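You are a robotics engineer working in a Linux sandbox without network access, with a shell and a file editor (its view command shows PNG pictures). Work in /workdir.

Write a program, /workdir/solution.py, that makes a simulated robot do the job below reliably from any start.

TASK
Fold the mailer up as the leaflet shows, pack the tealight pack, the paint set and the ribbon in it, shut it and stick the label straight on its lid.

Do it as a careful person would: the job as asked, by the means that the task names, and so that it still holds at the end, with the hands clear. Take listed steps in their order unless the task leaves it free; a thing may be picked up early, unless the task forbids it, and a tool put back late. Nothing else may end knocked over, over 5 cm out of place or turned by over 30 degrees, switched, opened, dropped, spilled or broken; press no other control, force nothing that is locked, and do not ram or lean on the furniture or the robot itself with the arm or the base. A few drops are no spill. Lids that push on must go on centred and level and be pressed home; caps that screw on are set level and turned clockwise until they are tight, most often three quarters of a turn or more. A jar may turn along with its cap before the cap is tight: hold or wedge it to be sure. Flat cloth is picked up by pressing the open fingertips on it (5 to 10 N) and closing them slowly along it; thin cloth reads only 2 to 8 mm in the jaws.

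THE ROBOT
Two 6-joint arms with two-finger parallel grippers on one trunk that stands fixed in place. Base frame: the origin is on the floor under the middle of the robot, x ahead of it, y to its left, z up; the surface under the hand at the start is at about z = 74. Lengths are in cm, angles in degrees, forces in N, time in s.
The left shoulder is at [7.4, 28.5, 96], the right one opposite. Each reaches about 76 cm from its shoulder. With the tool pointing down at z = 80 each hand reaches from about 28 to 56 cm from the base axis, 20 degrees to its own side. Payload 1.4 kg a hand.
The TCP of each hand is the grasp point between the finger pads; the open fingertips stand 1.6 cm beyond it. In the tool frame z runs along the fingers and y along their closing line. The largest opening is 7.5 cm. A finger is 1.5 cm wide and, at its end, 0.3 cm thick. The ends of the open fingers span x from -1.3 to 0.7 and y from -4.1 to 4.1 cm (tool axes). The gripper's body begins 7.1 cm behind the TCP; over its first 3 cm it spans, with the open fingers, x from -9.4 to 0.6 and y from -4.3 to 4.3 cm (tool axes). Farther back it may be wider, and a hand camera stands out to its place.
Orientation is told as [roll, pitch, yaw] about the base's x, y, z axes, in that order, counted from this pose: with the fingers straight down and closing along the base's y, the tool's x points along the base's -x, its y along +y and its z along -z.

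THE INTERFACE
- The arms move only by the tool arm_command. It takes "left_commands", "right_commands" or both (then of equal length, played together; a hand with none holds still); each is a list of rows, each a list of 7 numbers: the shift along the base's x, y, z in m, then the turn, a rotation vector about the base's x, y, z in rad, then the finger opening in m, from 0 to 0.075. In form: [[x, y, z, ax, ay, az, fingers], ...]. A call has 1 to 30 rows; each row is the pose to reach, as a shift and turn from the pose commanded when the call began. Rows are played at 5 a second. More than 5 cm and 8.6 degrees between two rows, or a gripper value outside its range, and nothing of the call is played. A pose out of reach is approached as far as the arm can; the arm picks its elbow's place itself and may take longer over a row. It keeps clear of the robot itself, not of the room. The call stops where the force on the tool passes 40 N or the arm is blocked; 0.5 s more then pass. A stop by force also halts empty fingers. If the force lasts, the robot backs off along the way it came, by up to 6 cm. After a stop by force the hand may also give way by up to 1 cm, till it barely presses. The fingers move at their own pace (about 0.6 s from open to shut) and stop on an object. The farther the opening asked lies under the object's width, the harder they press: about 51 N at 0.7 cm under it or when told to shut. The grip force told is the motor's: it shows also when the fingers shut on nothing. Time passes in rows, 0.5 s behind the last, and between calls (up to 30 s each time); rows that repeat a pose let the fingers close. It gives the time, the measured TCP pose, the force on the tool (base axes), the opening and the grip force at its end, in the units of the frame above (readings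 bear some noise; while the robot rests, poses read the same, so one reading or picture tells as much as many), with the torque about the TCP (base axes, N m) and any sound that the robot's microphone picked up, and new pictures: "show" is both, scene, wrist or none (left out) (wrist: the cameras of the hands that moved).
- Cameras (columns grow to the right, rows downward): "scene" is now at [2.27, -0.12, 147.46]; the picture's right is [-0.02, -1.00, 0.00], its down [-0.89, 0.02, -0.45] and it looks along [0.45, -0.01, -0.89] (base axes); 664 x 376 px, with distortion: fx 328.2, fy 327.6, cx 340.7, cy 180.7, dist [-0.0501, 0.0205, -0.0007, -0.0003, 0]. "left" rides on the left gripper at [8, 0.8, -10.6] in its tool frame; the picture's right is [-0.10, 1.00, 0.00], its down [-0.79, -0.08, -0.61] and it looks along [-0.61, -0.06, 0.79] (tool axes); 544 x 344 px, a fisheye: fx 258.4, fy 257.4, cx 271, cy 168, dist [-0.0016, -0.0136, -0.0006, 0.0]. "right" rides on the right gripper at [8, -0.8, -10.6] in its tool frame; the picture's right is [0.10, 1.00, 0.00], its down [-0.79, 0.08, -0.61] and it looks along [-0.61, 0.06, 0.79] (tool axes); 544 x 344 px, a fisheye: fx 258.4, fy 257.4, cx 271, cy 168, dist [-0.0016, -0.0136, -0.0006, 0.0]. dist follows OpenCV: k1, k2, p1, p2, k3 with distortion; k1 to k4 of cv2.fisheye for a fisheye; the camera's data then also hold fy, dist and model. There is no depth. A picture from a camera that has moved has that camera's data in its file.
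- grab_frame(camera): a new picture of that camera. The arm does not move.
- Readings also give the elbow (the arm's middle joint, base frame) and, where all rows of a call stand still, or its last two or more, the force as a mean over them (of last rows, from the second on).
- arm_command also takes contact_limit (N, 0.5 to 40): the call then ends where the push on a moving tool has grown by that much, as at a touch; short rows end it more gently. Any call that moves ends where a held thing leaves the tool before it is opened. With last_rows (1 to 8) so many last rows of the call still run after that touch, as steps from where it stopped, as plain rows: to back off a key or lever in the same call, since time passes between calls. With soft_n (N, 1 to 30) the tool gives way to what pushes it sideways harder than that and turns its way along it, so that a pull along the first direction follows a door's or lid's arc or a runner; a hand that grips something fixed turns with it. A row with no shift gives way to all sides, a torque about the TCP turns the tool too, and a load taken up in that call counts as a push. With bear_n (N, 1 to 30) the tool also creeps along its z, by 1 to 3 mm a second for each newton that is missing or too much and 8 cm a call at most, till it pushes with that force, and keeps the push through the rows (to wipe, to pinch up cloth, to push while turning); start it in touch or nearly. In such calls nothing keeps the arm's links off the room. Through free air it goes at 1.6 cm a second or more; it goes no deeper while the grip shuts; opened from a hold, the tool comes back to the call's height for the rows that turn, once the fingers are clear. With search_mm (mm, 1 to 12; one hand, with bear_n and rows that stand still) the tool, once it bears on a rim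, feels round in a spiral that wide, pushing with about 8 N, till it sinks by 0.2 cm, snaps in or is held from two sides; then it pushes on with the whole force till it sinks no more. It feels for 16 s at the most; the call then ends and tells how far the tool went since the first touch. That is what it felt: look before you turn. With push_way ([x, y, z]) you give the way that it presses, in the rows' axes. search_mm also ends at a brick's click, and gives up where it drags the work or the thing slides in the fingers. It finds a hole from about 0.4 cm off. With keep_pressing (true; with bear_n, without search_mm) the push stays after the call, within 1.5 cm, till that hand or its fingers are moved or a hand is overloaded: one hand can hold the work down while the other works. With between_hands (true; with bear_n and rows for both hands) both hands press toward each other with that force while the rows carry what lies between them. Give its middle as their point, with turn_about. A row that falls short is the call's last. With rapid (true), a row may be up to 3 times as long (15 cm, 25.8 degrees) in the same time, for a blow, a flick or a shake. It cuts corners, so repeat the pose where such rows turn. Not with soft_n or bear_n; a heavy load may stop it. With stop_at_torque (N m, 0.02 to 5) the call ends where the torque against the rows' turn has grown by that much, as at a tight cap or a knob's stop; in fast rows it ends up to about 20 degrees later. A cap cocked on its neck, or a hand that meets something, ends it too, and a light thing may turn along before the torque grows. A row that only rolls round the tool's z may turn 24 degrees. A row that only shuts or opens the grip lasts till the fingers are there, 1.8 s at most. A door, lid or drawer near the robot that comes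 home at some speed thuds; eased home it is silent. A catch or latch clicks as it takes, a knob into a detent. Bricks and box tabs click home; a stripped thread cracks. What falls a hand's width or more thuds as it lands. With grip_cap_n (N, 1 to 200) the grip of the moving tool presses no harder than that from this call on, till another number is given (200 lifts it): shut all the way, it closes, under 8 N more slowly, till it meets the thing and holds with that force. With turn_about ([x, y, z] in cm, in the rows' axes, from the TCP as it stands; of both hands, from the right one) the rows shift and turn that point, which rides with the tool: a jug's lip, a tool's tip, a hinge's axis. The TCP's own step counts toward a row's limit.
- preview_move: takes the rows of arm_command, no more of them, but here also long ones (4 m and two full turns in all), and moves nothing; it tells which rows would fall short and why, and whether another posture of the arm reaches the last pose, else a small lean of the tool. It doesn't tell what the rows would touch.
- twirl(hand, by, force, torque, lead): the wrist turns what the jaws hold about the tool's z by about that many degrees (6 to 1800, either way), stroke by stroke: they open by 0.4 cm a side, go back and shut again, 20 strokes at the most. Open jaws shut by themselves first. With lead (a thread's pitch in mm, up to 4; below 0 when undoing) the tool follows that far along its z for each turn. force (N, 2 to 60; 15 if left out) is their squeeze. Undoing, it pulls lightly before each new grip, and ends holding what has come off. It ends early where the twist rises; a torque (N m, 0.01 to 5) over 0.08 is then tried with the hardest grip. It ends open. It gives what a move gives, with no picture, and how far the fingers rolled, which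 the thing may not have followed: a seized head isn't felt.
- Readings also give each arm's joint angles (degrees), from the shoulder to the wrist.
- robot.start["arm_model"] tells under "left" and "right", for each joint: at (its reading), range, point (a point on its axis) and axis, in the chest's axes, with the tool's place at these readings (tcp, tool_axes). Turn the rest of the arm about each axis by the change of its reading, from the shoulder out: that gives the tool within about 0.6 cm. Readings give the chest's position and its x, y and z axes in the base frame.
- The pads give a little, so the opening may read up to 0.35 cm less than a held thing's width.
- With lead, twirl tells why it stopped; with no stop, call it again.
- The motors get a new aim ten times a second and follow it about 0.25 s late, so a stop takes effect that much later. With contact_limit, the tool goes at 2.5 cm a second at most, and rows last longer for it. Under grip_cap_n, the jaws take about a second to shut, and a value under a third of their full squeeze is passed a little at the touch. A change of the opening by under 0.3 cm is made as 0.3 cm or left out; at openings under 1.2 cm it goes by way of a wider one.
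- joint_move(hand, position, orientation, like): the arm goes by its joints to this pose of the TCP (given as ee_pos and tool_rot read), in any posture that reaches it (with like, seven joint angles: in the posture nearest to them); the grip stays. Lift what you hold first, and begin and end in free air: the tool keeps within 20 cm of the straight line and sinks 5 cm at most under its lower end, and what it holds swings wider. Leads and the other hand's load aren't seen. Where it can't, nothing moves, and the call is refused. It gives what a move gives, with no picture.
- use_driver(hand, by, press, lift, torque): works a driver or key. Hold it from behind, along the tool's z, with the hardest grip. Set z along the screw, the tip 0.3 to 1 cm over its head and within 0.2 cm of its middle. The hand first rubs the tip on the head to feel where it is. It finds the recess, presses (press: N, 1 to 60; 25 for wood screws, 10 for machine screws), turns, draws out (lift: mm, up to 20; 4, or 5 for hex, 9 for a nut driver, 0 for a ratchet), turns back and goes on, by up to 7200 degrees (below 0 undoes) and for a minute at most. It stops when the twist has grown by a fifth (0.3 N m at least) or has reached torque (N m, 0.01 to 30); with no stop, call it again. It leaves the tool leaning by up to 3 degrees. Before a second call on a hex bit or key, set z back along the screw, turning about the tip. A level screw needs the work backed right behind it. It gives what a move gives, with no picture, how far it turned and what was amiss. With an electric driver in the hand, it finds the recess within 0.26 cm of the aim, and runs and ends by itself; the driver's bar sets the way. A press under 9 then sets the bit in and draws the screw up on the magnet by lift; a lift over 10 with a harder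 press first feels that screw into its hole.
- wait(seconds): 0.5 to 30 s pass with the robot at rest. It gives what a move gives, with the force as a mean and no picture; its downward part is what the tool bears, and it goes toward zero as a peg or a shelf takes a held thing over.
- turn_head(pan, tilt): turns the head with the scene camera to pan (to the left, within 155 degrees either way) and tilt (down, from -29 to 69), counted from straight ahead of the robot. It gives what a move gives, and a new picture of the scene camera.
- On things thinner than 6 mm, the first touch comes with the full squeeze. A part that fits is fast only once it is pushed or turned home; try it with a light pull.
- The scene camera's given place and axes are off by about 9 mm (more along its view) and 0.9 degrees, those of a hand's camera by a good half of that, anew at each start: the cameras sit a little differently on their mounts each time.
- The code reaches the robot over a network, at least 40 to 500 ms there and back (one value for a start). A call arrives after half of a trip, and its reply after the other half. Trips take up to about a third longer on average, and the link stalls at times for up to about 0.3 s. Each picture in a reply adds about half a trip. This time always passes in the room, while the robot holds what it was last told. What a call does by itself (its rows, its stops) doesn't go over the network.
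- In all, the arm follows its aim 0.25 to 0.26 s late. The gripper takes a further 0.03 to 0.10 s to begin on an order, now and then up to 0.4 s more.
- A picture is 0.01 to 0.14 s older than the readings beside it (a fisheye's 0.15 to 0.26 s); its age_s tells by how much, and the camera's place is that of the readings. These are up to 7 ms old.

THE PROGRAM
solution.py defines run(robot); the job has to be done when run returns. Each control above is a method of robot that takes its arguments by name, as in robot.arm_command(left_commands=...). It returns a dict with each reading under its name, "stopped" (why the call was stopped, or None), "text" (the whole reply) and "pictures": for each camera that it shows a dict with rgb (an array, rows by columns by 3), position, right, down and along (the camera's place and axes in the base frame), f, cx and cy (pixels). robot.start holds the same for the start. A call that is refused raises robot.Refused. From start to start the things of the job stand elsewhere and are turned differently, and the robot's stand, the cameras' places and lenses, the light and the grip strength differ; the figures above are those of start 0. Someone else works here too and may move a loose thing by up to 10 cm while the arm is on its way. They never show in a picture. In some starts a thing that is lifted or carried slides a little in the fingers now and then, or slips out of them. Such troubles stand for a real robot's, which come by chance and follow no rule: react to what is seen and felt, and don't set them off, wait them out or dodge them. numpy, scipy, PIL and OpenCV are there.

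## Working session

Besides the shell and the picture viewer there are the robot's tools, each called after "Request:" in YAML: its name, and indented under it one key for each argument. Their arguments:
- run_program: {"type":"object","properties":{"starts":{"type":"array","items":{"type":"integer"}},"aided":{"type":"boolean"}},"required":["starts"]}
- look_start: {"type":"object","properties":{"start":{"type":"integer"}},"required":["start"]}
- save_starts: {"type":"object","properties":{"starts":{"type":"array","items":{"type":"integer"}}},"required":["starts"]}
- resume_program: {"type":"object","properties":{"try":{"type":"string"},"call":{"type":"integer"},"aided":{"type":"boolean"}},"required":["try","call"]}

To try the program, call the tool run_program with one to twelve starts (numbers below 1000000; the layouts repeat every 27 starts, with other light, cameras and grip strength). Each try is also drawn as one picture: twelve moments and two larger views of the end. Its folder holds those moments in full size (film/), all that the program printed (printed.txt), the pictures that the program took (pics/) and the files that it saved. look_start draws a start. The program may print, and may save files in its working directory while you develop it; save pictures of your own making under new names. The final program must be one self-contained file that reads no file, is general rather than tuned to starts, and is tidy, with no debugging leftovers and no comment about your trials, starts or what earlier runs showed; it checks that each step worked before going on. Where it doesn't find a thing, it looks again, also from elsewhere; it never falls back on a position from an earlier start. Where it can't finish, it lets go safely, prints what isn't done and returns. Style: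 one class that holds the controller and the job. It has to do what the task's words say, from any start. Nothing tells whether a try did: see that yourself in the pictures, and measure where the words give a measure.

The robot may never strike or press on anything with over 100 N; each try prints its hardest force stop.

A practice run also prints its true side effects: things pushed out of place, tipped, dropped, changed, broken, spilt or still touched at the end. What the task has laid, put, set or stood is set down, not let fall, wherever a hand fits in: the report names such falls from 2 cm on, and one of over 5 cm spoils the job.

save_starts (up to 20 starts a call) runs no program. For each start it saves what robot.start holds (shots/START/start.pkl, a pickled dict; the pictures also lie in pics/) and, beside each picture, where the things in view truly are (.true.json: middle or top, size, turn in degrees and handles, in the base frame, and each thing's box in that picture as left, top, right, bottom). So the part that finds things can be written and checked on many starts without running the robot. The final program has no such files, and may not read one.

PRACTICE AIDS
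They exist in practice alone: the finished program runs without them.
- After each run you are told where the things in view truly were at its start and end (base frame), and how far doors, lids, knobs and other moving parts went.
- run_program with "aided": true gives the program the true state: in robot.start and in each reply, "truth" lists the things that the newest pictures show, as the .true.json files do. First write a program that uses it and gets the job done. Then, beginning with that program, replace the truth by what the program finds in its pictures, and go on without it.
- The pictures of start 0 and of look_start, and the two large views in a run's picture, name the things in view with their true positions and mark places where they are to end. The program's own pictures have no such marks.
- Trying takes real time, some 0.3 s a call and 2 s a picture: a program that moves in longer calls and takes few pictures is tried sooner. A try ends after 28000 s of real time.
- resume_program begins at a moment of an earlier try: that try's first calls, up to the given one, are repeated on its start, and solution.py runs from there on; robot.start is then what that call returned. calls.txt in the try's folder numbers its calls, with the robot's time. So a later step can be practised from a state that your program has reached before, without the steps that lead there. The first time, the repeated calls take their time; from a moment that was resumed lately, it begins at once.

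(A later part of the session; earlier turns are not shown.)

```bash
cd /workdir && wc -l src/*.py hook.py exp.py && cat src/1_head.py src/2_motion.py
```

```text
   150 src/1_head.py
   283 src/2_motion.py
   468 src/3_sight.py
   385 src/4_fold.py
   127 src/5_pack.py
   123 src/6_lid.py
    98 src/7_label.py
    77 src/8_job.py
   111 hook.py
     0 exp.py
  1822 total
"""Folds a roll-end mailer from its flat blank, packs three things in it, shuts it and labels its lid.

Lengths are in cm, angles in degrees and forces in N. The mailer's frame has its origin on the table under the middle
of the base panel, u toward the lid and v to the left. A waypoint is a dict with the fingertips' place (tip), the
tool's axes (rot), the opening (grip) and the force and torque that the soft arm is to exert there (push).
"""
import re
from contextlib import suppress
from functools import partial
from types import SimpleNamespace

import cv2
import numpy as np
from scipy.ndimage import map_coordinates
from scipy.optimize import least_squares, minimize
from scipy.spatial.transform import Rotation

HANDS = ("left", "right")
SIDE = {"left": 1, "right": -1}
OTHER = {"left": "right", "right": "left"}
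UP = np.array([0.0, 0.0, 1.0])
TABLE = 74.0

JOINTS = [0, 1, 3, 4, 5, 6]
DOWN = np.diag([-1.0, 1.0, -1.0])
TIP = np.array([0.0, 0.0, 1.6])
WRIST = np.array([4.4, 0.0, 16.63])
CAMERA = np.array([8.0, 0.0, -12.2])
UPPER_ARM, FOREARM = 26.4, np.hypot(6, 24.5)
TIP_CORNERS = np.array([[0.67, 3.95, 1.6], [0.67, -3.95, 1.6]])
FRICTION = np.array([0.17, 0.68, 0.45, 0.3, 0.35, 0.33])
STIFFNESS = np.array([80.0, 80.0, 80.0, 10.0, 10.0, 10.0])

CARD = 0.29
LID_TOP = 6.6
# Panels of the flat blank: parent, the way from the crease to the free edge, corners (the first lies on the crease).
PANELS = {
    "base": (None, None, [(-5.62, -9.82), (5.62, -9.82), (5.62, 9.82), (-5.62, 9.82)]),
    "front": ("base", (-1, 0), [(-5.62, -9.45), (-11.85, -9.45), (-11.85, 9.45), (-5.62, 9.45)]),
    "back": ("base", (1, 0), [(5.62, -9.45), (11.93, -9.45), (11.93, 9.45), (5.62, 9.45)]),
    "lid": ("back", (1, 0), [(11.93, -8.62), (22.95, -8.62), (22.95, 8.62), (11.93, 8.62)]),
    "tuck": ("lid", (1, 0), [(22.95, -8.2), (27, -8.2), (28.1, -7.6), (28.55, -6.4), (28.55, 6.4), (28.1, 7.6),
                             (27, 8.2), (22.95, 8.2)])}
SIDE_PANELS = {
    "front_ear": ("front", [(-5.9, 9.45), (-5.9, 14.6), (-10.3, 14.6), (-11.6, 12.2), (-11.6, 9.45)]),
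    "back_ear": ("back", [(5.9, 9.45), (5.9, 14.6), (10.3, 14.6), (11.7, 12.2), (11.7, 9.45)]),
    "wing": ("lid", [(12.2, 8.62), (13.2, 10.8), (15, 12.7), (17.5, 13.8), (20.5, 13.8), (22.6, 8.62)]),
    "outer": ("base", [(-5.65, 9.82), (-5.65, 16.14), (5.65, 16.14), (5.65, 9.82)]),
    "top": ("{}_outer", [(-5.5, 16.14), (-5.3, 16.83), (5.3, 16.83), (5.5, 16.14)]),
    "inner": ("{}_top", [(-5.3, 16.83), (-5.1, 22.9), (5.1, 22.9), (5.3, 16.83)])}
PANELS.update({f"{hand}_{name}": (parent.format(hand), (0, side), [(u, side * v) for u, v in corners])
               for hand, side in SIDE.items() for name, (parent, corners) in SIDE_PANELS.items()})
RIMS = {name: np.vstack([np.linspace(a, b, int(np.hypot(*np.subtract(b, a)) / 0.6) + 1, endpoint=False)
                         for a, b in zip(corners, np.roll(corners, -1, 0))])
        for name, (_, _, corners) in PANELS.items()}
FLAT = np.vstack(list(RIMS.values()))
# Points of the table that have to be free for the blank, to fold its right and left side, and to pack and shut it.
ROOM_BLANK = FLAT[FLAT[:, 0] > -4]
ROOM_RIGHT = np.vstack([ROOM_BLANK, [(u, -24) for u in range(3, 22, 3)], [(-3.5, 24)]])
ROOM_LEFT = np.array([(u, 28 if u > 3 else 34.5) for u in range(-3, 21, 3)] + [(u, -11) for u in (-3, 0, 3, 6)])
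ROOM_TRAY = np.array([(u, v) for u in (-3, 0, 3, 6) for v in (-11, 11)])

# Each thing's size and the height that it is expected to lie at; for those to pack, their place across the mailer and
# the tool's outward lean there.
SIZES = {"tealight pack": (8.2, 4.2, 2.0), "paint set": (8.8, 3.2, 2.0), "ribbon": (5.2, 5.2, 1.8),
         "label": (6.6, 9.0, 0.0)}
BOARD, FEEDER = 0.9, 7.5
PLACES = {"tealight pack": (5.0, 8), "paint set": (-5.5, -8), "ribbon": (-0.5, 0)}


def sin(angle):
    return np.sin(np.radians(angle))


def cos(angle):
    return np.cos(np.radians(angle))


def acos(value):
    return np.degrees(np.arccos(np.clip(value, -1, 1)))


def atan(y, x):
    return np.degrees(np.arctan2(y, x))


def turn(vector):
    """Rotation matrix of a rotation vector."""
    return cv2.Rodrigues(np.radians(np.asarray(vector, float)))[0]


def turn_of(matrix):
    """Rotation vector of a rotation matrix."""
    return Rotation.from_matrix(matrix).as_rotvec(degrees=True)


def rpy(roll, pitch, yaw):
    return turn([0, 0, yaw]) @ turn([0, pitch, 0]) @ turn([roll, 0, 0]) @ DOWN


def facing(z, x):
    """Tool axes with the fingers along z and the camera toward x."""
    x = x - z * (z @ x)
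    x = x / np.linalg.norm(x)
    return np.array([x, np.cross(z, x), z]).T


def lean(hand, yaw, out, back):
    """Tool axes with the camera turned outward by yaw and the wrist leaning out and back toward the robot."""
    return turn([-SIDE[hand] * out, -back, 0]) @ turn([0, 0, -SIDE[hand] * yaw]) @ DOWN


def sideways(hand, out, back):
    """Tool axes of a hand that reaches in from its side, with the jaws closing along u tilted up by back."""
    return turn([0, -back, 0]) @ lean(hand, 90, out, 0)


def label_grip(dip):
    """Tool axes of the left hand that has the label's near left corner between its fingers, dipping forward."""
    return turn([0, dip, 0]) @ turn([0, 0, -35]) @ facing(np.array([1.0, 0, 0]), np.array([0, -1.0, 0]))


def waypoint(tip, rot, grip=0.0, push=(0, 0, 0), **more):
    return dict(tip=np.asarray(tip, float), rot=rot, grip=grip, push=push, **more)


def beside(goal, shift, **more):
    return {**goal, "tip": goal["tip"] + shift, "push": (0, 0, 0), **more}


def backed(goal, distance, **more):
    return beside(goal, -distance * goal["rot"][:, 2], **more)


def rolled(goal, angle, v):
    """The waypoint of a hand that tips the mailer over the line on the table at v."""
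    spin = turn([-np.sign(v) * angle, 0, 0])
    return {**goal, "tip": spin @ (goal["tip"] - [0, v, 0]) + [0, v, 0], "rot": spin @ goal["rot"]}


class Job:
    def __init__(self, robot):
        self.robot = robot
        self.reply = robot.start
        self.arms = {hand: self.make_arm(hand) for hand in HANDS}
        self.scene_error = np.zeros(6)
        self.box = self.place = self.filled = self.taken_from = self.slip = None
        self.angles, self.to_pack = {}, list(PLACES)
        self.clicks = 0

    # ---------------------------------------------------------------- kinematics

    def make_arm(self, hand):
        side = SIDE[hand]
        arm = SimpleNamespace(
            hand=hand, limits=np.array(self.robot.start["arm_model"][hand]["range"])[JOINTS],
            points=np.array([[6, 0, 91.9], [8, 0, 96], [8, 0, 122.4], [2, 0, 146.9], [2, 0, 154.29], [2, 0, 154.29]])
            + [0, 30 * side, 0], axes=np.array([[0, 0, -side], *[[0, 1, 0]] * 3, [-side, 0, 0], [0, 1, 0]], float),
            error=np.zeros(21), lag=np.array([-FRICTION, FRICTION]), way=np.zeros(6),
            grip=min(self.width(hand), 7.5), push=np.zeros(6), held_box=None, sent=self.read_pose(hand))
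        arm.q = self.solve(arm, *arm.sent)[0]
        return arm

    @staticmethod
    def fk(arm, q):
        """TCP, tool axes, joint points and joint axes as the motors read them."""
        rot, shift, points, axes = np.eye(3), np.zeros(3), [], []
        for point, axis, angle in zip(arm.points, arm.axes, q):
            points.append(rot @ point + shift)
            axes.append(rot @ axis)
            rot = rot @ turn(axis * angle)
            shift = points[-1] - rot @ point
        rot = rot @ turn([90 * SIDE[arm.hand], 0, 0])
        return points[-1] + rot @ WRIST, rot, np.array(points), np.array(axes)

    @staticmethod
    def solve(arm, tcp, rot):
        """Joint readings for a pose of the TCP, and the reach that is left."""
        side, wrist = SIDE[arm.hand], tcp - rot @ WRIST - [6, 30 * SIDE[arm.hand], 96]
        swing = atan(wrist[1], wrist[0])
        rot = turn([0, 0, -swing]) @ rot
        pitch, bend = atan(rot[0, 2], rot[2, 2]) % 360, acos(-side * rot[1, 2])
        out, up = np.hypot(*wrist[:2]) - 2 - 7.39 * sin(pitch), wrist[2] - 7.39 * cos(pitch)
        elbow = max(acos((out ** 2 + up ** 2 - UPPER_ARM ** 2 - FOREARM ** 2) / (2 * UPPER_ARM * FOREARM)), 5)
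        shoulder = atan(out, up) - atan(FOREARM * sin(elbow), UPPER_ARM + FOREARM * cos(elbow))
        elbow += atan(6, 24.5)
        x = turn([side * bend, 0, 0]) @ turn([0, -pitch, 0]) @ rot[:, 0]
        return (np.array([-side * swing, shoulder, elbow, pitch - shoulder - elbow, bend, atan(-x[2], x[0])]),
                UPPER_ARM + FOREARM - np.hypot(out, up))

    def true_pose(self, arm, q, error=None):
        """Where the fingertips truly are at these joint readings."""
        error = arm.error if error is None else error
        tcp, rot = self.fk(arm, q + error[:6])[:2]
        mount = turn(error[9:12])
        rot = mount @ rot
        return arm.points[0] + mount @ (tcp - arm.points[0]) + error[6:9] + rot @ (TIP + error[18:21]), rot

    def ik(self, arm, tip, rot):
        """Joint readings that truly put the fingertips at this pose, and about how far it is within reach."""
        error = arm.error
        mount = turn(error[9:12])
        tcp = arm.points[0] + mount.T @ (tip - rot @ (TIP + error[18:21]) - error[6:9] - arm.points[0])
        q, slack = self.solve(arm, tcp, mount.T @ rot)
        q -= error[:6]
        return q, min(slack, np.minimum(q - arm.limits[:, 0], arm.limits[:, 1] - q).min() / 4)

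    def margin(self, hand, *goals):
        return min(self.ik(self.arms[hand], goal["tip"], goal["rot"])[1] for goal in goals)

    def read_pose(self, hand):
        return np.array(self.reply[hand + "_ee_pos"]), rpy(*self.reply[hand + "_tool_rot"])

    def read_joints(self, hand):
        return self.solve(self.arms[hand], *self.read_pose(hand))[0]

    def width(self, hand):
        return self.reply[hand + "_grip_width"]

    def where(self, hand):
        return self.true_pose(self.arms[hand], self.read_joints(hand))[0]

    def aim(self, hand):
        arm = self.arms[hand]
        return waypoint(*self.true_pose(arm, arm.q), arm.grip)

    # ---------------------------------------------------------------- motion

    def command_for(self, arm):
        """The row to command so that the soft joints come to arm.q and push with arm.push."""
        at, rot, points, axes = self.fk(arm, arm.q)
        torque = np.cross(axes, (at + rot @ TIP - points) / 100) @ arm.push[:3] + axes @ arm.push[3:] / 100
        q = arm.q + arm.lag[0] + (arm.lag[1] - arm.lag[0]) * (arm.way + 1) / 2 + np.degrees(torque / STIFFNESS)
        return *self.fk(arm, np.clip(q, arm.limits[:, 0] + 0.5, arm.limits[:, 1] - 0.5))[:2], arm.grip

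    def leg(self, arm, goal, step):
        """The rows that a waypoint needs, and the joint readings along a straight or (if free) a swung way to it."""
        tip, rot = self.true_pose(arm, arm.q)
        shift, spin = goal.get("tip", tip) - tip, turn_of(goal.get("rot", rot) @ rot.T)
        pace, first = goal.get("step", step), arm.q

        def straight(part):
            q, margin = self.ik(arm, tip + part * shift, turn(part * spin) @ rot)
            if margin < -2.5:
                raise RuntimeError(f"the {arm.hand} hand can't reach {np.round(tip + part * shift)}")
            return np.clip(q, arm.limits[:, 0] + 1, arm.limits[:, 1] - 1)

        last = straight(1)
        rows = max(goal.get("rows", 1), np.linalg.norm(shift) / pace, np.linalg.norm(spin) / min(6.0, 4 * pace),
                   abs(last - first).max() / 7)
        return rows, (lambda part: first + part * (last - first)) if goal.get("free") else straight

    def move(self, step=2.5, rest=1, frame=None, **paths):
        """Moves one or both hands through waypoints, in the base frame or in the one that frame gives for a hand."""
        options = {key: paths.pop(key) for key in list(paths) if key not in HANDS}
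        paths = {hand: path if isinstance(path, list) else [path] for hand, path in paths.items()}
        rows, before = {hand: [] for hand in paths}, {hand: dict(vars(self.arms[hand])) for hand in paths}
        try:
            for index in range(max(map(len, paths.values()))):
                goals = {hand: path[index] if index < len(path) else {} for hand, path in paths.items()}
                self.add_rows(rows, {hand: self.placed(goal, frame(hand)) if frame else goal
                                     for hand, goal in goals.items()}, step)
        except RuntimeError:
            for hand, state in before.items():
                vars(self.arms[hand]).update(state)
            raise
        self.play({hand: poses + poses[-1:] * rest for hand, poses in rows.items()}, **options)

    def add_rows(self, rows, goals, step):
        legs, count = {}, 1
        for hand, goal in goals.items():
            arm = self.arms[hand]
            needed, joints = self.leg(arm, goal, step)
            extra = np.r_[goal.get("push", arm.push), 0, 0, 0][:6] - arm.push
            legs[hand] = joints, arm.push, extra, arm.grip, goal.get("grip", arm.grip) - arm.grip
            count = max(count, needed, np.linalg.norm(extra[:3]) / 2.5)
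        count = int(np.ceil(count - 0.01))
        for part in np.arange(1, count + 1) / count:
            for hand, (joints, push, extra, grip, wider) in legs.items():
                arm, q = self.arms[hand], joints(part)
                arm.way = np.clip(arm.way + (q - arm.q) / 0.1, -1, 1)
                arm.q, arm.push, arm.grip = q, push + part * extra, grip + part * wider
                rows[hand].append(self.command_for(arm))

    def commands(self, rows, margin=0.0):
        """The first rows as arm_command takes them, or nearer to the robot by a margin."""
        def row(origin, axes, tcp, rot, grip):
            return [*((tcp - origin - [margin, 0, margin / 2]) / 100), *np.radians(turn_of(rot @ axes.T)),
                    np.clip(grip, 0, 7.5) / 100]

        return {hand + "_commands": [row(*self.arms[hand].sent, *pose) for pose in poses[:30]]
                for hand, poses in rows.items()}

    def within_reach(self, rows):
        """Shifts those of the first rows that would come too near the robot's body or the other arm."""
        for _ in range(10):
            rows = self.in_short_steps(rows)
            text = self.robot.preview_move(**self.commands(rows, 0.6))["text"]
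            faults = re.findall(r"(left|right) hand would fall short: row ([\d, ]+)(.*)", text)
            if not faults:
                return rows
            for hand, numbers, reason in faults:
                for index in map(int, numbers.split(",")):
                    tcp, rot, grip = rows[hand][index - 1]
                    way = np.array([2, 0, 1] if "body" in reason else [0, SIDE[hand], 0] if "other arm" in reason
                                   else [40, 20 * SIDE[hand], 90] - tcp)
                    rows[hand][index - 1] = tcp + 0.6 * way / np.linalg.norm(way), rot, grip
        self.halt()
        raise RuntimeError("a move is out of reach")

    def halt(self):
        """Takes the plan back to where the arms have got to."""
        for hand, arm in self.arms.items():
            arm.q, arm.push = self.read_joints(hand), np.zeros(6)

    def play(self, rows, **options):
        """Sends rows to the robot; goes on after a slight shortfall, and once after a stop that leaves no force."""
        stops = 0
        while len(next(iter(rows.values()))):
            rows = self.within_reach(rows)
            self.reply = self.robot.arm_command(**self.commands(rows), **options)
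            text, stop = self.reply["text"], self.reply["stopped"]
            self.clicks += sum(heard.count("click") for heard in re.findall("heard:.*", text))
            short = re.search(r"row (\d+).*short by ([\d.]+) cm and ([\d.]+) degrees", text)
            done = int(short[1]) if short else 30
            for hand, poses in rows.items():
                self.arms[hand].sent = poses[:done][-1][:2]
            if stop or short and (float(short[2]) > 0.6 or float(short[3]) > 8):
                stops += "left the tool" not in (stop or "")
                for hand, arm in self.arms.items():
                    arm.sent = self.read_pose(hand)
                    rows.setdefault(hand, [self.command_for(arm)] * len(poses))
                row = re.search(r"row (\d+)", stop or "")
                if not row or stops > 1 or stops and max(map(self.strain, HANDS)) > 8:
                    self.halt()
                    raise RuntimeError(f"a move was cut short: {stop or 'out of reach'}")
                done = max(int(row[1]) - 1, 0)
            rows = {hand: poses[done:] for hand, poses in rows.items()}

    def strain(self, hand):
        """How much harder the hand pushes than it is meant to."""
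        return np.linalg.norm(self.reply[hand + "_wrist_force"]) - np.linalg.norm(self.arms[hand].push[:3])

    def in_short_steps(self, rows):
        """Puts further rows between those that lie farther apart than a row can go."""
        last, short = {hand: self.arms[hand].sent for hand in rows}, {hand: [] for hand in rows}
        for poses in zip(*rows.values()):
            steps = [(tcp - last[hand][0], turn_of(rot @ last[hand][1].T)) for hand, (tcp, rot, _) in zip(rows, poses)]
            count = 1 + int(max(max(np.linalg.norm(shift) / 4.8, np.linalg.norm(spin) / 8.2) for shift, spin in steps))
            for hand, (shift, spin), pose in zip(rows, steps, poses):
                short[hand] += [(last[hand][0] + shift * part, turn(spin * part) @ last[hand][1], pose[2])
                                for part in np.arange(1, count + 1) / count]
                last[hand] = pose
        return short

    def settle(self, hand):
        """Learns how far each joint trails and takes out what is left of the miss, unless the hand is held back."""
        arm, usual = self.arms[hand], np.array([-FRICTION, FRICTION])
        lag, strain = arm.lag.copy(), self.strain(hand)
        for _ in range(3):
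            if np.linalg.norm(self.where(hand) - self.aim(hand)["tip"]) < 0.1:
                return
            for joint, miss in enumerate(arm.q - self.read_joints(hand)):
                if abs(arm.way[joint]) == 1 and abs(miss) < 1.5:
                    arm.lag[int(arm.way[joint] > 0), joint] += miss
                if abs(miss) > 0.06:
                    arm.way[joint] = np.sign(miss)
            arm.lag = np.clip(arm.lag, usual - 1, usual + 1)
            self.play({hand: [self.command_for(arm)] * 2})
            if self.strain(hand) > strain + 5:
                arm.lag = lag
                return self.play({hand: [self.command_for(arm)] * 2})

    def park(self, *hands):
        """Takes hands well aside and opens them, unless one has the label."""
        self.move(step=4, **{hand: waypoint([30, 42 * SIDE[hand], 96], DOWN, 7.5 * (self.slip is None), free=True)
                             for hand in hands})

    # ---------------------------------------------------------------- the mailer's frame

    @staticmethod
    def at(points, box):
        """Base-frame place of points in the frame that stands on the table at box (x, y, yaw)."""
        return np.asarray(points, float) @ turn([0, 0, box[2]]).T + [box[0], box[1], TABLE]

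    def local(self, points):
        return (np.asarray(points, float) - [*self.box[:2], TABLE]) @ turn([0, 0, self.box[2]])

    def placed(self, goal, box):
        spin, goal = turn([0, 0, box[2]]), dict(goal)
        if "tip" in goal:
            goal["tip"], goal["rot"] = self.at(goal["tip"], box), spin @ goal["rot"]
        if "push" in goal:
            goal["push"] = (np.reshape(goal["push"], (-1, 3)) @ spin.T).ravel()
        return goal

    def box_for(self, hand):
        """The mailer's place; a hand that holds it keeps the one that it took hold in or has carried it to."""
        held = self.arms[hand].held_box
        return self.box if held is None else held

    def work(self, hand=None, path=None, **more):
        """Moves through waypoints in the mailer's frame."""
        self.move(frame=self.box_for, **({hand: path} if hand else {}), **more)

    def drive(self, hand, goal, tolerance=0.5, **more):
        """Goes to a waypoint against a crease, and pushes the harder the farther it falls short."""
        self.work(hand, goal, **more)
        arm = self.arms[hand]
        way = arm.push[:3] / np.linalg.norm(arm.push[:3])
        for _ in range(4):
            miss = (self.aim(hand)["tip"] - self.where(hand)) @ way
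            if miss < tolerance:
                return
            self.move(**{hand: dict(push=arm.push[:3] + way * min(1.3 * miss, 2.5))})

    @staticmethod
    def folded(name, points, angles):
        """Mailer-frame place of points of a panel, given as in the flat blank with their height over its middle."""
        points = np.asarray(points, float)
        while name != "base":
            parent, (du, dv), corners = PANELS[name]
            if angles.get(name):
                crease = np.r_[corners[0], 0]
                points = (points - crease) @ turn(np.array([dv, -du, 0]) * angles[name]).T + crease
            name = parent
        return points + [0, 0, CARD / 2]

    def poke(self, name, u, v, angles, rot, gap, force=0.0, grip=0.0, finger=0, **more):
        """The waypoint where the fingertips, or one of them, push the outside of a panel folded to these angles."""
        point, ahead = self.folded(name, [(u, v, -gap), (u, v, 1 - gap)], angles)
        return waypoint(point + finger * rot[:, 1] * grip / 2, rot, grip, force * (ahead - point), **more)
```

```bash
cd /workdir && cat src/3_sight.py
```

```text
    # ---------------------------------------------------------------- cameras

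    @staticmethod
    def project(camera, points):
        x, y, z = np.moveaxis((np.asarray(points, float) - camera.position) @ camera.axes, -1, 0)
        k = camera.dist
        if camera.fisheye:
            radius = np.hypot(x, y) + 1e-12
            angle = np.minimum(np.arctan2(radius, z), 1.6)
            t = angle * angle
            scale = angle * (1 + t * (k[0] + t * (k[1] + t * (k[2] + t * k[3])))) / radius
            a, b = x * scale, y * scale
        else:
            a, b = x / np.maximum(z, 1e-3), y / np.maximum(z, 1e-3)
            t = np.minimum(a * a + b * b, 2.5)
            scale = 1 + t * (k[0] + t * (k[1] + t * k[4]))
            a, b = (a * scale + 2 * k[2] * a * b + k[3] * (t + 2 * a * a),
                    b * scale + k[2] * (t + 2 * b * b) + 2 * k[3] * a * b)
        return np.stack([a, b], -1) * camera.focal + camera.centre

    @staticmethod
    def shifted(camera, error):
        return SimpleNamespace(**{**vars(camera), "position": camera.position + error[:3],
                                  "axes": turn(error[3:]) @ camera.axes})

    def hand_camera(self, arm, camera, error):
        tip, rot = self.true_pose(arm, camera.q, error)
        return tip + rot @ (camera.mount[0] + error[12:15]), rot @ turn(error[15:18]) @ camera.mount[1]

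    def look(self, name="scene"):
        """A new picture of that camera with the place where the camera truly is."""
        shot = self.robot.grab_frame(camera=name)["pictures"][name]
        axes = Rotation.from_matrix(np.array([shot["right"], shot["down"], shot["along"]]).T).as_matrix()
        camera = SimpleNamespace(
            rgb=shot["rgb"], position=np.array(shot["position"]), axes=axes, dist=shot["dist"],
            fisheye=shot["model"] == "fisheye", focal=np.array([shot["f"], shot["fy"]]),
            centre=np.array([shot["cx"], shot["cy"]]))
        if name == "scene":
            return self.shifted(camera, self.scene_error)
        arm = self.arms[name]
        camera.q = self.read_joints(name)
        tcp, rot = self.fk(arm, camera.q)[:2]
        camera.mount = rot.T @ (camera.position - tcp) - TIP, rot.T @ axes
        camera.position, camera.axes = self.hand_camera(arm, camera, arm.error)
        return camera

    @staticmethod
    def sample(image, pixels):
        return map_coordinates(np.asarray(image, np.float32), [pixels[..., 1], pixels[..., 0]], order=1)

    @staticmethod
    def channels(camera):
        return np.moveaxis(cv2.GaussianBlur(camera.rgb.astype(np.float32), (0, 0), 0.7) + 4, -1, 0)

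    def card_colours(self, camera):
        """Masks of the pink card and the wood, and a picture that is bright on the card."""
        red, green, blue = self.channels(camera)
        tint, lit = np.log(red * blue / green ** 2), red + green + blue > 150
        return (np.float32(lit & (tint > 0.18) & (tint < 0.9)), np.float32(lit & (tint < 0.05) & (red > 1.2 * blue)),
                red + blue - 2 * green)

    def free_mask(self, camera):
        """The pixels that show the bare table or the card."""
        red, green, blue = self.channels(camera)
        warmth = np.log(red / blue)
        return ((warmth > np.percentile(warmth[self.card_colours(camera)[1] > 0], 70) - 0.26)
                | (red * blue > 1.08 * green ** 2) & (red > 1.15 * green))

    # ---------------------------------------------------------------- seeing the mailer

    def rims(self, angles, eye):
        """Points round each panel, on the face that is seen from eye, in the mailer's frame."""
        rims = []
        for name, rim in RIMS.items():
            points = self.folded(name, np.vstack([[*rim[0], 1], np.c_[rim, np.zeros(len(rim))]]), angles)
            normal = points[0] - points[1]
            rims.append(points[1:] + normal * np.sign((eye - points[1]) @ normal) * CARD / 2)
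        return np.vstack(rims)

    @staticmethod
    def per_panel(points):
        return np.split(points, np.cumsum([len(rim) for rim in RIMS.values()])[:-1])

    def silhouette(self, pixels, shape):
        mask = np.zeros(shape[:2], np.float32)
        for polygon in self.per_panel(np.round(np.clip(pixels, -2000, 2000) * 8).astype(np.int32)):
            cv2.fillPoly(mask, [polygon], 1, shift=3)
        return mask

    def outline(self, pixels, shape):
        """Which of the rims' pixels lie on the mailer's outline, and the way out of it at each."""
        mask = self.silhouette(pixels, shape)
        across = np.vstack([np.roll(rim, -1, 0) - np.roll(rim, 1, 0) for rim in self.per_panel(pixels)])
        across = across[:, ::-1] * [1, -1] / (np.linalg.norm(across, axis=1)[:, None] + 1e-9)
        outward = self.sample(mask, pixels - 3 * across) - self.sample(mask, pixels + 3 * across)
        index = np.nonzero((abs(outward) > 0.9) & (pixels > 5).all(1) & (pixels < np.array(shape[1::-1]) - 5).all(1))[0]
        return index, across[index] * np.sign(outward[index])[:, None]

    def fit_outline(self, camera, draw, guesses, spread):
        """Fits the numbers x for which draw(x), the rims' pixels, follow the card's edges in the picture."""
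        pink, wood, bright = self.card_colours(camera)
        index, across = self.outline(draw(np.zeros(len(spread))), pink.shape)
        score = pink - wood

        def overlap(x):
            pixels = draw(x)[index]
            return sum(gap / abs(gap) * self.sample(score, pixels - gap * across).sum() for gap in (-7, -3, 3, 7))

        x = max(guesses, key=overlap)
        for span in (12, 8, 5, 3, 3):
            pixels = draw(x)
            index, across = self.outline(pixels, pink.shape)
            lines = pixels[index, None] + np.arange(-span - 3, span + 3.01, 0.25)[:, None] * across[:, None]
            profile = self.sample(bright, lines)
            drop = (profile[:, :-6] - profile[:, 6:])[:, 9:-9]
            edge, each = drop.argmax(1) + 12, np.arange(len(lines))
            good = ((self.sample(pink, lines[each, edge - 10]) > 0.9) & (drop.max(1) > 8)
                    & (self.sample(wood, lines[each, edge + 12]) > 0.5))
            if good.sum() < 20:
                return None
            seen = lines[each, edge][good]

            def misses(more):
                return np.r_[((draw(x + more)[index[good]] - seen) * across[good]).sum(1), (x + more) / spread]

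            fit = least_squares(misses, np.zeros(len(x)), loss="soft_l1", f_scale=0.5, ftol=1e-3)
            x = fit.x = x + fit.x
        fit.matched = (abs(fit.fun[:good.sum()]) < 1.2).sum()
        fit.wrong = ((self.sample(wood, pixels[index] - 4 * across) > 0.9)
                     | (self.sample(pink, pixels[index] + 4 * across) > 0.9)).sum()
        return fit

    def fit_mailer(self, camera, loose, reach):
        """Fits the mailer's place, within reach of where it was, and the angles of the loose creases."""
        eye = self.local(camera.position)
        rims = self.rims(self.angles, eye)

        def angles(x):
            return {**self.angles, **{name: self.angles.get(name, 0) + more for name, more in zip(loose, x[3:])}}

        def draw(x):
            return self.project(camera, self.at(self.rims(angles(x), eye) if x[3:].any() else rims, self.box + x[:3]))

        shifts = np.arange(-reach, reach + 0.1, 1.0)
        fit = self.fit_outline(camera, draw, [np.r_[x, y, yaw, np.zeros(len(loose))] for x in shifts for y in shifts
                                              for yaw in np.arange(-reach, reach + 0.1, 2) * 3],
                               np.r_[5, 5, 15, [6] * len(loose)])
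        if fit:
            fit.box, fit.angles = self.box + fit.x[:3], angles(fit.x)
        return fit

    def locate(self, *loose):
        """Looks where the mailer is now and how far the loose creases are bent; gives how far it had moved."""
        for reach in (2, 12):
            fit = self.fit_mailer(self.look(), loose, reach)
            if fit and fit.matched > max(20, 2 * fit.wrong):
                self.box, self.angles = fit.box, fit.angles
                return np.linalg.norm(fit.x[:3] / [1, 1, 4])
        raise RuntimeError("the mailer doesn't look as it should")

    def relocate(self, creases):
        """Finds the mailer again when it isn't known how far these creases are bent."""
        camera = self.look()
        if self.angles.get("front", 0) > 60 and self.angles.get("right_inner", 0) < 85:
            self.angles["front"] = 60
        for name in [*creases, *creases[:-1]]:
            known, fits = self.angles, []
            for angle in (known.get(name, 0), -10, 15, 40, 65, 90):
                self.angles = {**known, name: angle}
                fits.append(self.fit_mailer(camera, [name], 4))
            best = max(filter(None, fits), key=lambda fit: fit.matched - 2 * fit.wrong, default=None)
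            self.box, self.angles = (best.box, best.angles) if best else (self.box, known)

    def cut_edges(self, camera):
        """A picture that is bright on the pale, upturned edges of the card."""
        red, green, _ = self.channels(camera)
        thin = cv2.morphologyEx(np.log(green / red), cv2.MORPH_TOPHAT, np.ones((5, 5)))
        on_card = cv2.morphologyEx(self.card_colours(camera)[0], cv2.MORPH_CLOSE, np.ones((5, 5)))
        return cv2.GaussianBlur(thin * on_card, (0, 0), 0.8)

    def is_bent(self, name):
        """Tells whether an ear or a wing stands at a right angle: by its outline or, over the card, by its cut edge."""
        camera, index = self.look(), list(RIMS).index(name)
        (pink, wood, _), edges = self.card_colours(camera), self.cut_edges(camera)

        def evidence(angle):
            points = self.rims({**self.angles, name: angle}, self.local(camera.position))
            pixels = self.project(camera, self.at(points, self.box))
            if "front" not in name:
                return (self.silhouette(pixels, pink.shape) * (pink - wood)).sum() / 1000
            upper = (abs(RIMS[name][:, 1]) > 10.4) & (self.per_panel(points)[index][:, 2] > 4)
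            return self.sample(edges, self.per_panel(pixels)[index][upper]).mean()

        return max(map(evidence, range(-40, 66, 7))) < max(map(evidence, range(79, 111, 7))) + 0.008

    def lid_angle(self):
        """How far the lid is down, as the left hand's camera sees it from the side; 90 when it is shut."""
        self.stand_by("left")
        self.locate()
        camera = self.look("left")
        card = 2 * self.card_colours(camera)[0] - 1

        def evidence(lid):
            rims = self.rims({**self.angles, "lid": lid, "tuck": 79 if lid < 65 else 105}, self.local(camera.position))
            return (self.silhouette(self.project(camera, self.at(rims, self.box)), card.shape) * card).sum()

        self.angles["lid"] = max(range(-15, 91, 5), key=lambda lid: evidence(lid) + 120 * (lid == 90))
        return self.angles["lid"]

    def plan_view(self, camera, image, height, size=0.5):
        """The image as seen from above on a level at this height over the table, and each cell's x and y."""
        x, y = np.meshgrid(np.arange(-10, 110, size), np.arange(-75, 75, size), indexing="ij")
        return self.sample(image, self.project(camera, np.stack([x, y, np.full_like(x, TABLE + height)], -1))), x, y

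    def find_blank(self, camera):
        plan, x, y = self.plan_view(camera, self.card_colours(camera)[0], CARD)
        best = 0.75, None
        for yaw in range(-180, 180, 3):
            shape = self.silhouette((FLAT @ turn([0, 0, yaw])[:2, :2].T * 2 + 64)[:, ::-1], (129, 129))
            _, score, _, (column, row) = cv2.minMaxLoc(cv2.matchTemplate(plan, shape, cv2.TM_CCOEFF_NORMED))
            if score > best[0]:
                best = score, np.array([x[row + 64, 0], y[0, column + 64], yaw])
        return best[1]

    # ---------------------------------------------------------------- seeing the other things

    def thing_mask(self, camera, name):
        """The pixels in that thing's colour; of the tealight pack, only the orange sides stand out."""
        red, green, blue = self.channels(camera)
        if name == "tealight pack":
            return np.uint8((blue < 0.55 * green) & (red > 1.15 * green) & (red < 1.9 * green))
        light = np.median(green[self.card_colours(camera)[1] > 0])
        mask = np.uint8({"paint set": (green > 1.1 * red) & (green > 1.04 * blue) & (green > 25),
                         "ribbon": (red > 1.75 * green) & (red > 50),
                         "label": (blue > 0.8 * red) & (green > 0.87 * red) & (green > 0.85 * light)}[name])
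        mask = cv2.morphologyEx(mask, cv2.MORPH_CLOSE, np.ones((3, 3)))
        return cv2.drawContours(mask, cv2.findContours(mask, cv2.RETR_EXTERNAL, cv2.CHAIN_APPROX_NONE)[0], -1, 1, -1)

    @staticmethod
    def corners(name, margin=0.0):
        """That thing's lower and upper ring of corners about its middle."""
        ring = np.array([[1, 1], [-1, 1], [-1, -1], [1, -1]])
        if name == "ribbon":
            ring = np.array([[cos(angle), sin(angle)] for angle in range(0, 360, 15)])
        return np.array([np.c_[ring, np.full(len(ring), z)] for z in (-1, 1)]) * (np.array(SIZES[name]) / 2 + margin)

    def fit_thing(self, camera, name, mask, centre, rot, ways, guesses=()):
        """Shifts and turns a thing by amounts of the given ways till it covers the mask; a full match scores 1."""
        axes = facing((centre - camera.position) / np.linalg.norm(centre - camera.position), rot @ [0.6, 0.7, 0.1])
        depth, cells = (centre - camera.position) @ axes[:, 2], np.moveaxis(np.mgrid[-100:100, -100:100], 0, -1) / 10
        seen = self.sample(mask, self.project(camera, centre + cells[..., ::-1] @ axes[:, :2].T))
        rings = np.array([self.corners(name), self.corners(name, 0.7)])

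        def pose(amounts):
            return centre + amounts @ ways[:, :3], turn(amounts @ ways[:, 3:]) @ rot

        def mismatch(amounts):
            middle, spin = pose(amounts)
            points = (rings @ spin.T + middle - camera.position) @ axes
            thing, around = np.int32((points[..., :2] / points[..., 2:] * depth * 10 + 100) * 16)
            drawn = np.zeros(seen.shape, np.float32)
            cv2.fillConvexPoly(drawn, cv2.convexHull(np.vstack(around)), -1, shift=4)
            cv2.fillConvexPoly(drawn, cv2.convexHull(np.vstack(thing)), 1, shift=4)
            if name == "tealight pack":
                cv2.fillConvexPoly(drawn, thing[1], -1, shift=4)
            return 1e-3 * amounts @ amounts - (drawn * seen).sum() / max((drawn > 0).sum(), 1)

        amounts = min([np.zeros(len(ways)), *guesses], key=mismatch)
        for size in (1, 0.4):
            simplex = amounts + np.vstack([np.zeros(len(ways)), np.eye(len(ways)) * size])
            fit = minimize(mismatch, amounts, method="Nelder-Mead", options=dict(initial_simplex=simplex, xatol=0.03))
            amounts = fit.x
        return SimpleNamespace(centre=pose(amounts)[0], rot=pose(amounts)[1], score=-fit.fun)

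    def plausible(self, camera, name, fit):
        """The tealight pack has a pale, printed top; a label that isn't on the lid has the dark feeder behind it."""
        red, green, blue = self.channels(camera)
        grid = np.mgrid[-3:3.1:0.25, -1.5:1.6:0.25, 1:2].reshape(3, -1).T * [1, 1, SIZES[name][2] / 2]
        top, behind = (self.project(camera, points + fit.centre) for points in (grid @ fit.rot.T, grid / 2 + [6, 0, 0]))
        dark, light = np.percentile(self.sample(green, top), [3, 70])
        if name == "tealight pack":
            return np.median(self.sample(blue / red, top)) > 0.66 and dark < 0.85 * light
        return (name != "label" or self.in_tray(fit.centre)
                or self.sample((green < 0.65 * light) & (blue > 0.85 * red) & (green > 12), behind).mean() > 0.6)

    def find_thing(self, camera, name, level):
        """The best match for a thing that lies flat about this high over the table, or None."""
        mask, height = self.thing_mask(camera, name), level + SIZES[name][2] / 2
        plan, x, y = self.plan_view(camera, mask, height)
        _, _, blobs, middles = cv2.connectedComponentsWithStats(np.uint8(plan > 0.3))
        ways = np.diag([1.5, 1.5, 0, 0, 0, 40])[[0, 1, 5]]
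        steps, yaws = np.arange(-3, 3.1, 0.5), [0] if name == "ribbon" else np.arange(-90, 90, 18) / 40
        guesses, fits = [np.array([a, b, yaw]) for a in steps for b in steps for yaw in yaws], []
        for area, (column, row) in zip(blobs[1:, 4] / 4, middles[1:]):
            centre = np.array([x[0, 0] + row / 2, y[0, 0] + column / 2, TABLE + height])
            near = 20 < centre[0] < 80 and abs(centre[1]) < 66
            if 2 < area < 90 and near and self.in_tray(centre) == (level == LID_TOP):
                fits.append(self.fit_thing(camera, name, mask, centre, np.eye(3), ways, guesses))
        found = max((fit for fit in fits if fit.score > (0.55 if name == "label" else 0.45)
                     and self.plausible(camera, name, fit)), key=lambda fit: fit.score, default=None)
        if not found:
            return None
        around = self.project(camera, self.corners(name, 1)[0] @ found.rot.T + found.centre + UP)
        if level == BOARD and self.sample(self.free_mask(camera), around).mean() > 0.7:
            return self.find_thing(camera, name, 0)
        found.yaw = (atan(found.rot[1, 0], found.rot[0, 0]) + 90) % 180 - 90
        return found

    def radial(self, hand, point, **more):
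        """The waypoint at this point with the tool leaning toward that hand's shoulder as little as reach allows."""
        away = point - self.arms[hand].points[0]
        goals = [waypoint(point, rpy(0, -back, atan(away[1], away[0])), **more) for back in range(5, 61, 5)]
        return next((goal for goal in goals if self.margin(hand, goal) > 1), None)

    def seek(self, hand, name, level, neighbours=()):
        """Gets a hand's camera right over a thing: where the scene camera sees it or its neighbours, else all round."""
        self.park(hand)
        scene = self.look()
        spots = [found.centre[:2] for found in (self.find_thing(scene, each, level) for each in (name, *neighbours))
                 if found]
        spots += list(np.array([(45, 26), (62, 28), (60, 48), (42, 50), (34, 36), (52, 38)]) * [1, SIDE[hand]])
        for spot in spots:
            for _ in range(3):
                away = spot - self.arms[hand].points[0, :2]
                goal = self.radial(hand, np.r_[spot - 6 * away / np.linalg.norm(away), TABLE + level + 10], grip=7.5,
                                   free=True)
                if not goal:
                    break
                self.move(step=3.5, rest=2, **{hand: goal})
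                found = self.find_thing(self.look(hand), name, level)
                if not found:
                    break
                if np.linalg.norm(found.centre[:2] - spot) < 3:
                    return found
                spot = found.centre[:2]
        raise RuntimeError(f"the {name} was not found")

    def in_tray(self, point):
        return (abs(self.local(point)[:2]) < [6.5, 10]).all()

    def choose_place(self, needs, best, swivel=0):
        """The place for the mailer nearest to the best one for the arms where the points in needs are clear.

        Before the left shoulder, it has to stand farther out and turned to the right by swivel for each cm.
        """
        self.park(*HANDS)
        self.locate()
        camera = self.look()
        rims = self.project(camera, self.at(self.rims(self.angles, 100 * UP), self.box))
        free, x, y = self.plan_view(camera, self.free_mask(camera) + self.silhouette(rims, camera.rgb.shape), 0)
        free = cv2.morphologyEx(np.uint8(free > 0.5), cv2.MORPH_CLOSE, np.ones((3, 3)))
        room = (cv2.distanceTransform(free, cv2.DIST_L2, 5) - cv2.distanceTransform(1 - free, cv2.DIST_L2, 5)) / 2

        def pose(ahead, left):
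            return np.array([ahead + 0.35 * max(left - 6, 0), left, best[2] - swivel * max(left - 6, 0)])

        def cost(spot):
            points = self.at(np.c_[needs, np.zeros(len(needs))], pose(*spot))
            clear = self.sample(room, (points[:, 1::-1] - [y[0, 0], x[0, 0]]) * 2).min()
            return 8 * max(0, 1.5 - clear) + np.linalg.norm((spot - best[:2]) * [2, 1])

        return pose(*min(np.mgrid[38:43.1:0.5, -12:16.1:0.5].reshape(2, -1).T, key=cost))

    # ---------------------------------------------------------------- calibration

    def camera_from_blank(self, camera):
        """Where the camera is if the flat blank lies at self.box, with the weight of that estimate, or None."""
        rims, shifts = self.at(self.rims({}, 100 * UP), self.box), np.arange(-4.2, 4.3, 0.6)
        fit = self.fit_outline(camera, lambda error: self.project(self.shifted(camera, error), rims),
                               [np.array([x, y, 0, 0, 0, yaw]) for x in shifts for y in shifts for yaw in (-4, 0, 4)],
                               np.full(6, 20))
        if not fit or fit.matched < max(55, 3 * fit.wrong):
            return None
        spread = 2.0 * np.linalg.inv(fit.jac.T @ fit.jac) + np.diag([0.06] * 3 + [0.15] * 3) ** 2
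        return self.shifted(camera, fit.x), np.linalg.cholesky(np.linalg.inv(spread)).T

    def find_fingertips(self, cameras):
        """Pixels of the open fingers' tips, which stand dark in every picture of a hand's camera."""
        image = cv2.GaussianBlur(np.median([c.rgb.max(2) for c in cameras], 0).astype(np.float32), (0, 0), 0.6)
        mounted = SimpleNamespace(**{**vars(cameras[0]), "position": cameras[0].mount[0] + TIP,
                                     "axes": cameras[0].mount[1]})
        found = []
        for left, top in self.project(mounted, TIP_CORNERS).astype(int) - 28:
            window = image[top:top + 70, left:left + 56]
            labels = cv2.connectedComponents((window < np.percentile(window, 12) + 45).astype(np.uint8))[1]
            rows, columns = np.nonzero(labels == np.bincount(labels[-1])[1:].argmax() + 1)
            point = np.array([columns[rows <= rows.min() + 1].mean(), rows.min()])
            line = point + np.arange(-4, 4.01, 0.1)[:, None] * [0, 1]
            profile = self.sample(window, line)
            point = line[np.argmax(profile < (profile[:10].mean() + profile[-10:].mean()) / 2)]
            line = point + [0, 1.5] + np.arange(-5, 5.01, 0.25)[:, None] * [1, 0]
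            profile = self.sample(window, line)
            weight = np.clip(min(profile[0], profile[-1]) - profile - 10, 1e-6, None)
            found.append([left + weight @ line[:, 0] / weight.sum(), top + point[1]])
        return mounted, np.array(found)

    def survey_poses(self, hand, count=8):
        """Well-reached poses, as unlike as may be, from which that hand's camera sees the blank."""
        arm, side, random = self.arms[hand], SIDE[hand], np.random.default_rng(0)
        poses, joints = [], []
        for sample in random.uniform([-30, -35, 0, -9, -10, 6], [30, 10, 100, 10, 14, 15], (3000, 6)):
            roll, pitch, yaw, u, v, height = sample
            tip, rot = self.at([u, side * v, height], self.box), rpy(roll, pitch, -side * yaw)
            sight, eye, wrist = rot @ [-0.35, 0, 0.94], tip + rot @ CAMERA, tip + rot @ [-4.4, 0, -18]
            target = self.local(eye + sight * (TABLE - eye[2]) / sight[2])
            q, margin = self.ik(arm, tip, rot)
            if (len(poses) < 60 and np.linalg.norm(target - [3, 0, 0]) < 14 and min(eye[0], wrist[0]) > 23
                    and eye[2] > TABLE + 14 and margin > 2):
                poses.append(waypoint(tip, rot, 7.5, free=True))
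                joints.append(q / [10, 15, 20, 20, 20, 30])
        chosen, joints = [0], np.array(joints)
        while len(chosen) < count:
            chosen.append(np.linalg.norm(joints[:, None] - joints[chosen], axis=2).min(1).argmax())
        return [poses[index] for index in sorted(chosen, key=lambda index: joints[index, 0])]

    def calibrate(self, scene, views):
        """Fits both arms, the cameras' mounts and the blank's place to pictures of the blank."""
        fixes = {hand: list(filter(None, map(self.camera_from_blank, views[hand]))) for hand in HANDS}
        scene_fix = self.camera_from_blank(scene)
        if scene_fix is None or min(map(len, fixes.values())) < 4:
            return False
        tips = {hand: self.find_fingertips(views[hand]) for hand in HANDS}
        spread = np.r_[0.6, 0.8, 0.8, 2, 2, 2.5, [0.5] * 3, [0.7] * 3, [0.35] * 3, [0.4] * 3, [0.1] * 3]

        def moved(camera, change):
            spin, centre = turn([0, 0, change[2]]), np.r_[self.box[:2], 0]
            return spin @ (camera.position - centre) + centre + [*change[:2], 0], spin @ camera.axes, spin

        def gap(position, axes, camera, change):
            seen, seen_axes, spin = moved(camera, change)
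            return np.r_[spin.T @ (position - seen), spin.T @ np.degrees(cv2.Rodrigues(axes @ seen_axes.T)[0].ravel())]

        def misses(x):
            out = [gap(scene.position, scene.axes, scene_fix[0], x[42:]) / ([0.8] * 3 + [0.9] * 3)]
            for hand, error in zip(HANDS, (x[:21], x[21:42])):
                out += [weight @ gap(*self.hand_camera(self.arms[hand], seen, error), seen, x[42:])
                        for seen, weight in fixes[hand]]
                mounted, pixels = tips[hand]
                out += [(self.project(self.shifted(mounted, error[12:18]), TIP_CORNERS) - pixels).ravel() / 0.5,
                        error / spread]
            return np.concatenate(out)

        fit = least_squares(misses, np.zeros(45), loss="soft_l1", f_scale=2.0, ftol=1e-4)
        self.arms["left"].error, self.arms["right"].error = fit.x[:21], fit.x[21:42]
        position, axes, _ = moved(scene_fix[0], fit.x[42:])
        self.scene_error = np.r_[position - scene.position, turn_of(axes @ scene.axes.T)]
        self.box = self.box + fit.x[42:]
        return True

    def survey(self):
        """Finds the blank and calibrates the robot on it; begins again if the blank moves meanwhile."""
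        self.park(*HANDS)
        for pan, tilt in ((0, 60), (0, 60), (0, 55), (15, 60), (-15, 60)):
            self.reply = self.robot.turn_head(pan=pan, tilt=tilt)
            scene, views = self.look(), {hand: [] for hand in HANDS}
            self.box = self.find_blank(scene)
            if self.box is None:
                continue
            for hand in HANDS:
                for goal in self.survey_poses(hand):
                    self.move(step=3.5, rest=2, **{hand: goal})
                    views[hand].append(self.look(hand))
                self.park(hand)
            first, last = self.fit_mailer(scene, (), 2), self.fit_mailer(self.look(), (), 2)
            if first and last and abs(first.box - last.box).max() < 0.4 and self.calibrate(scene, views):
                return
        raise RuntimeError("the flat mailer was not found")
```

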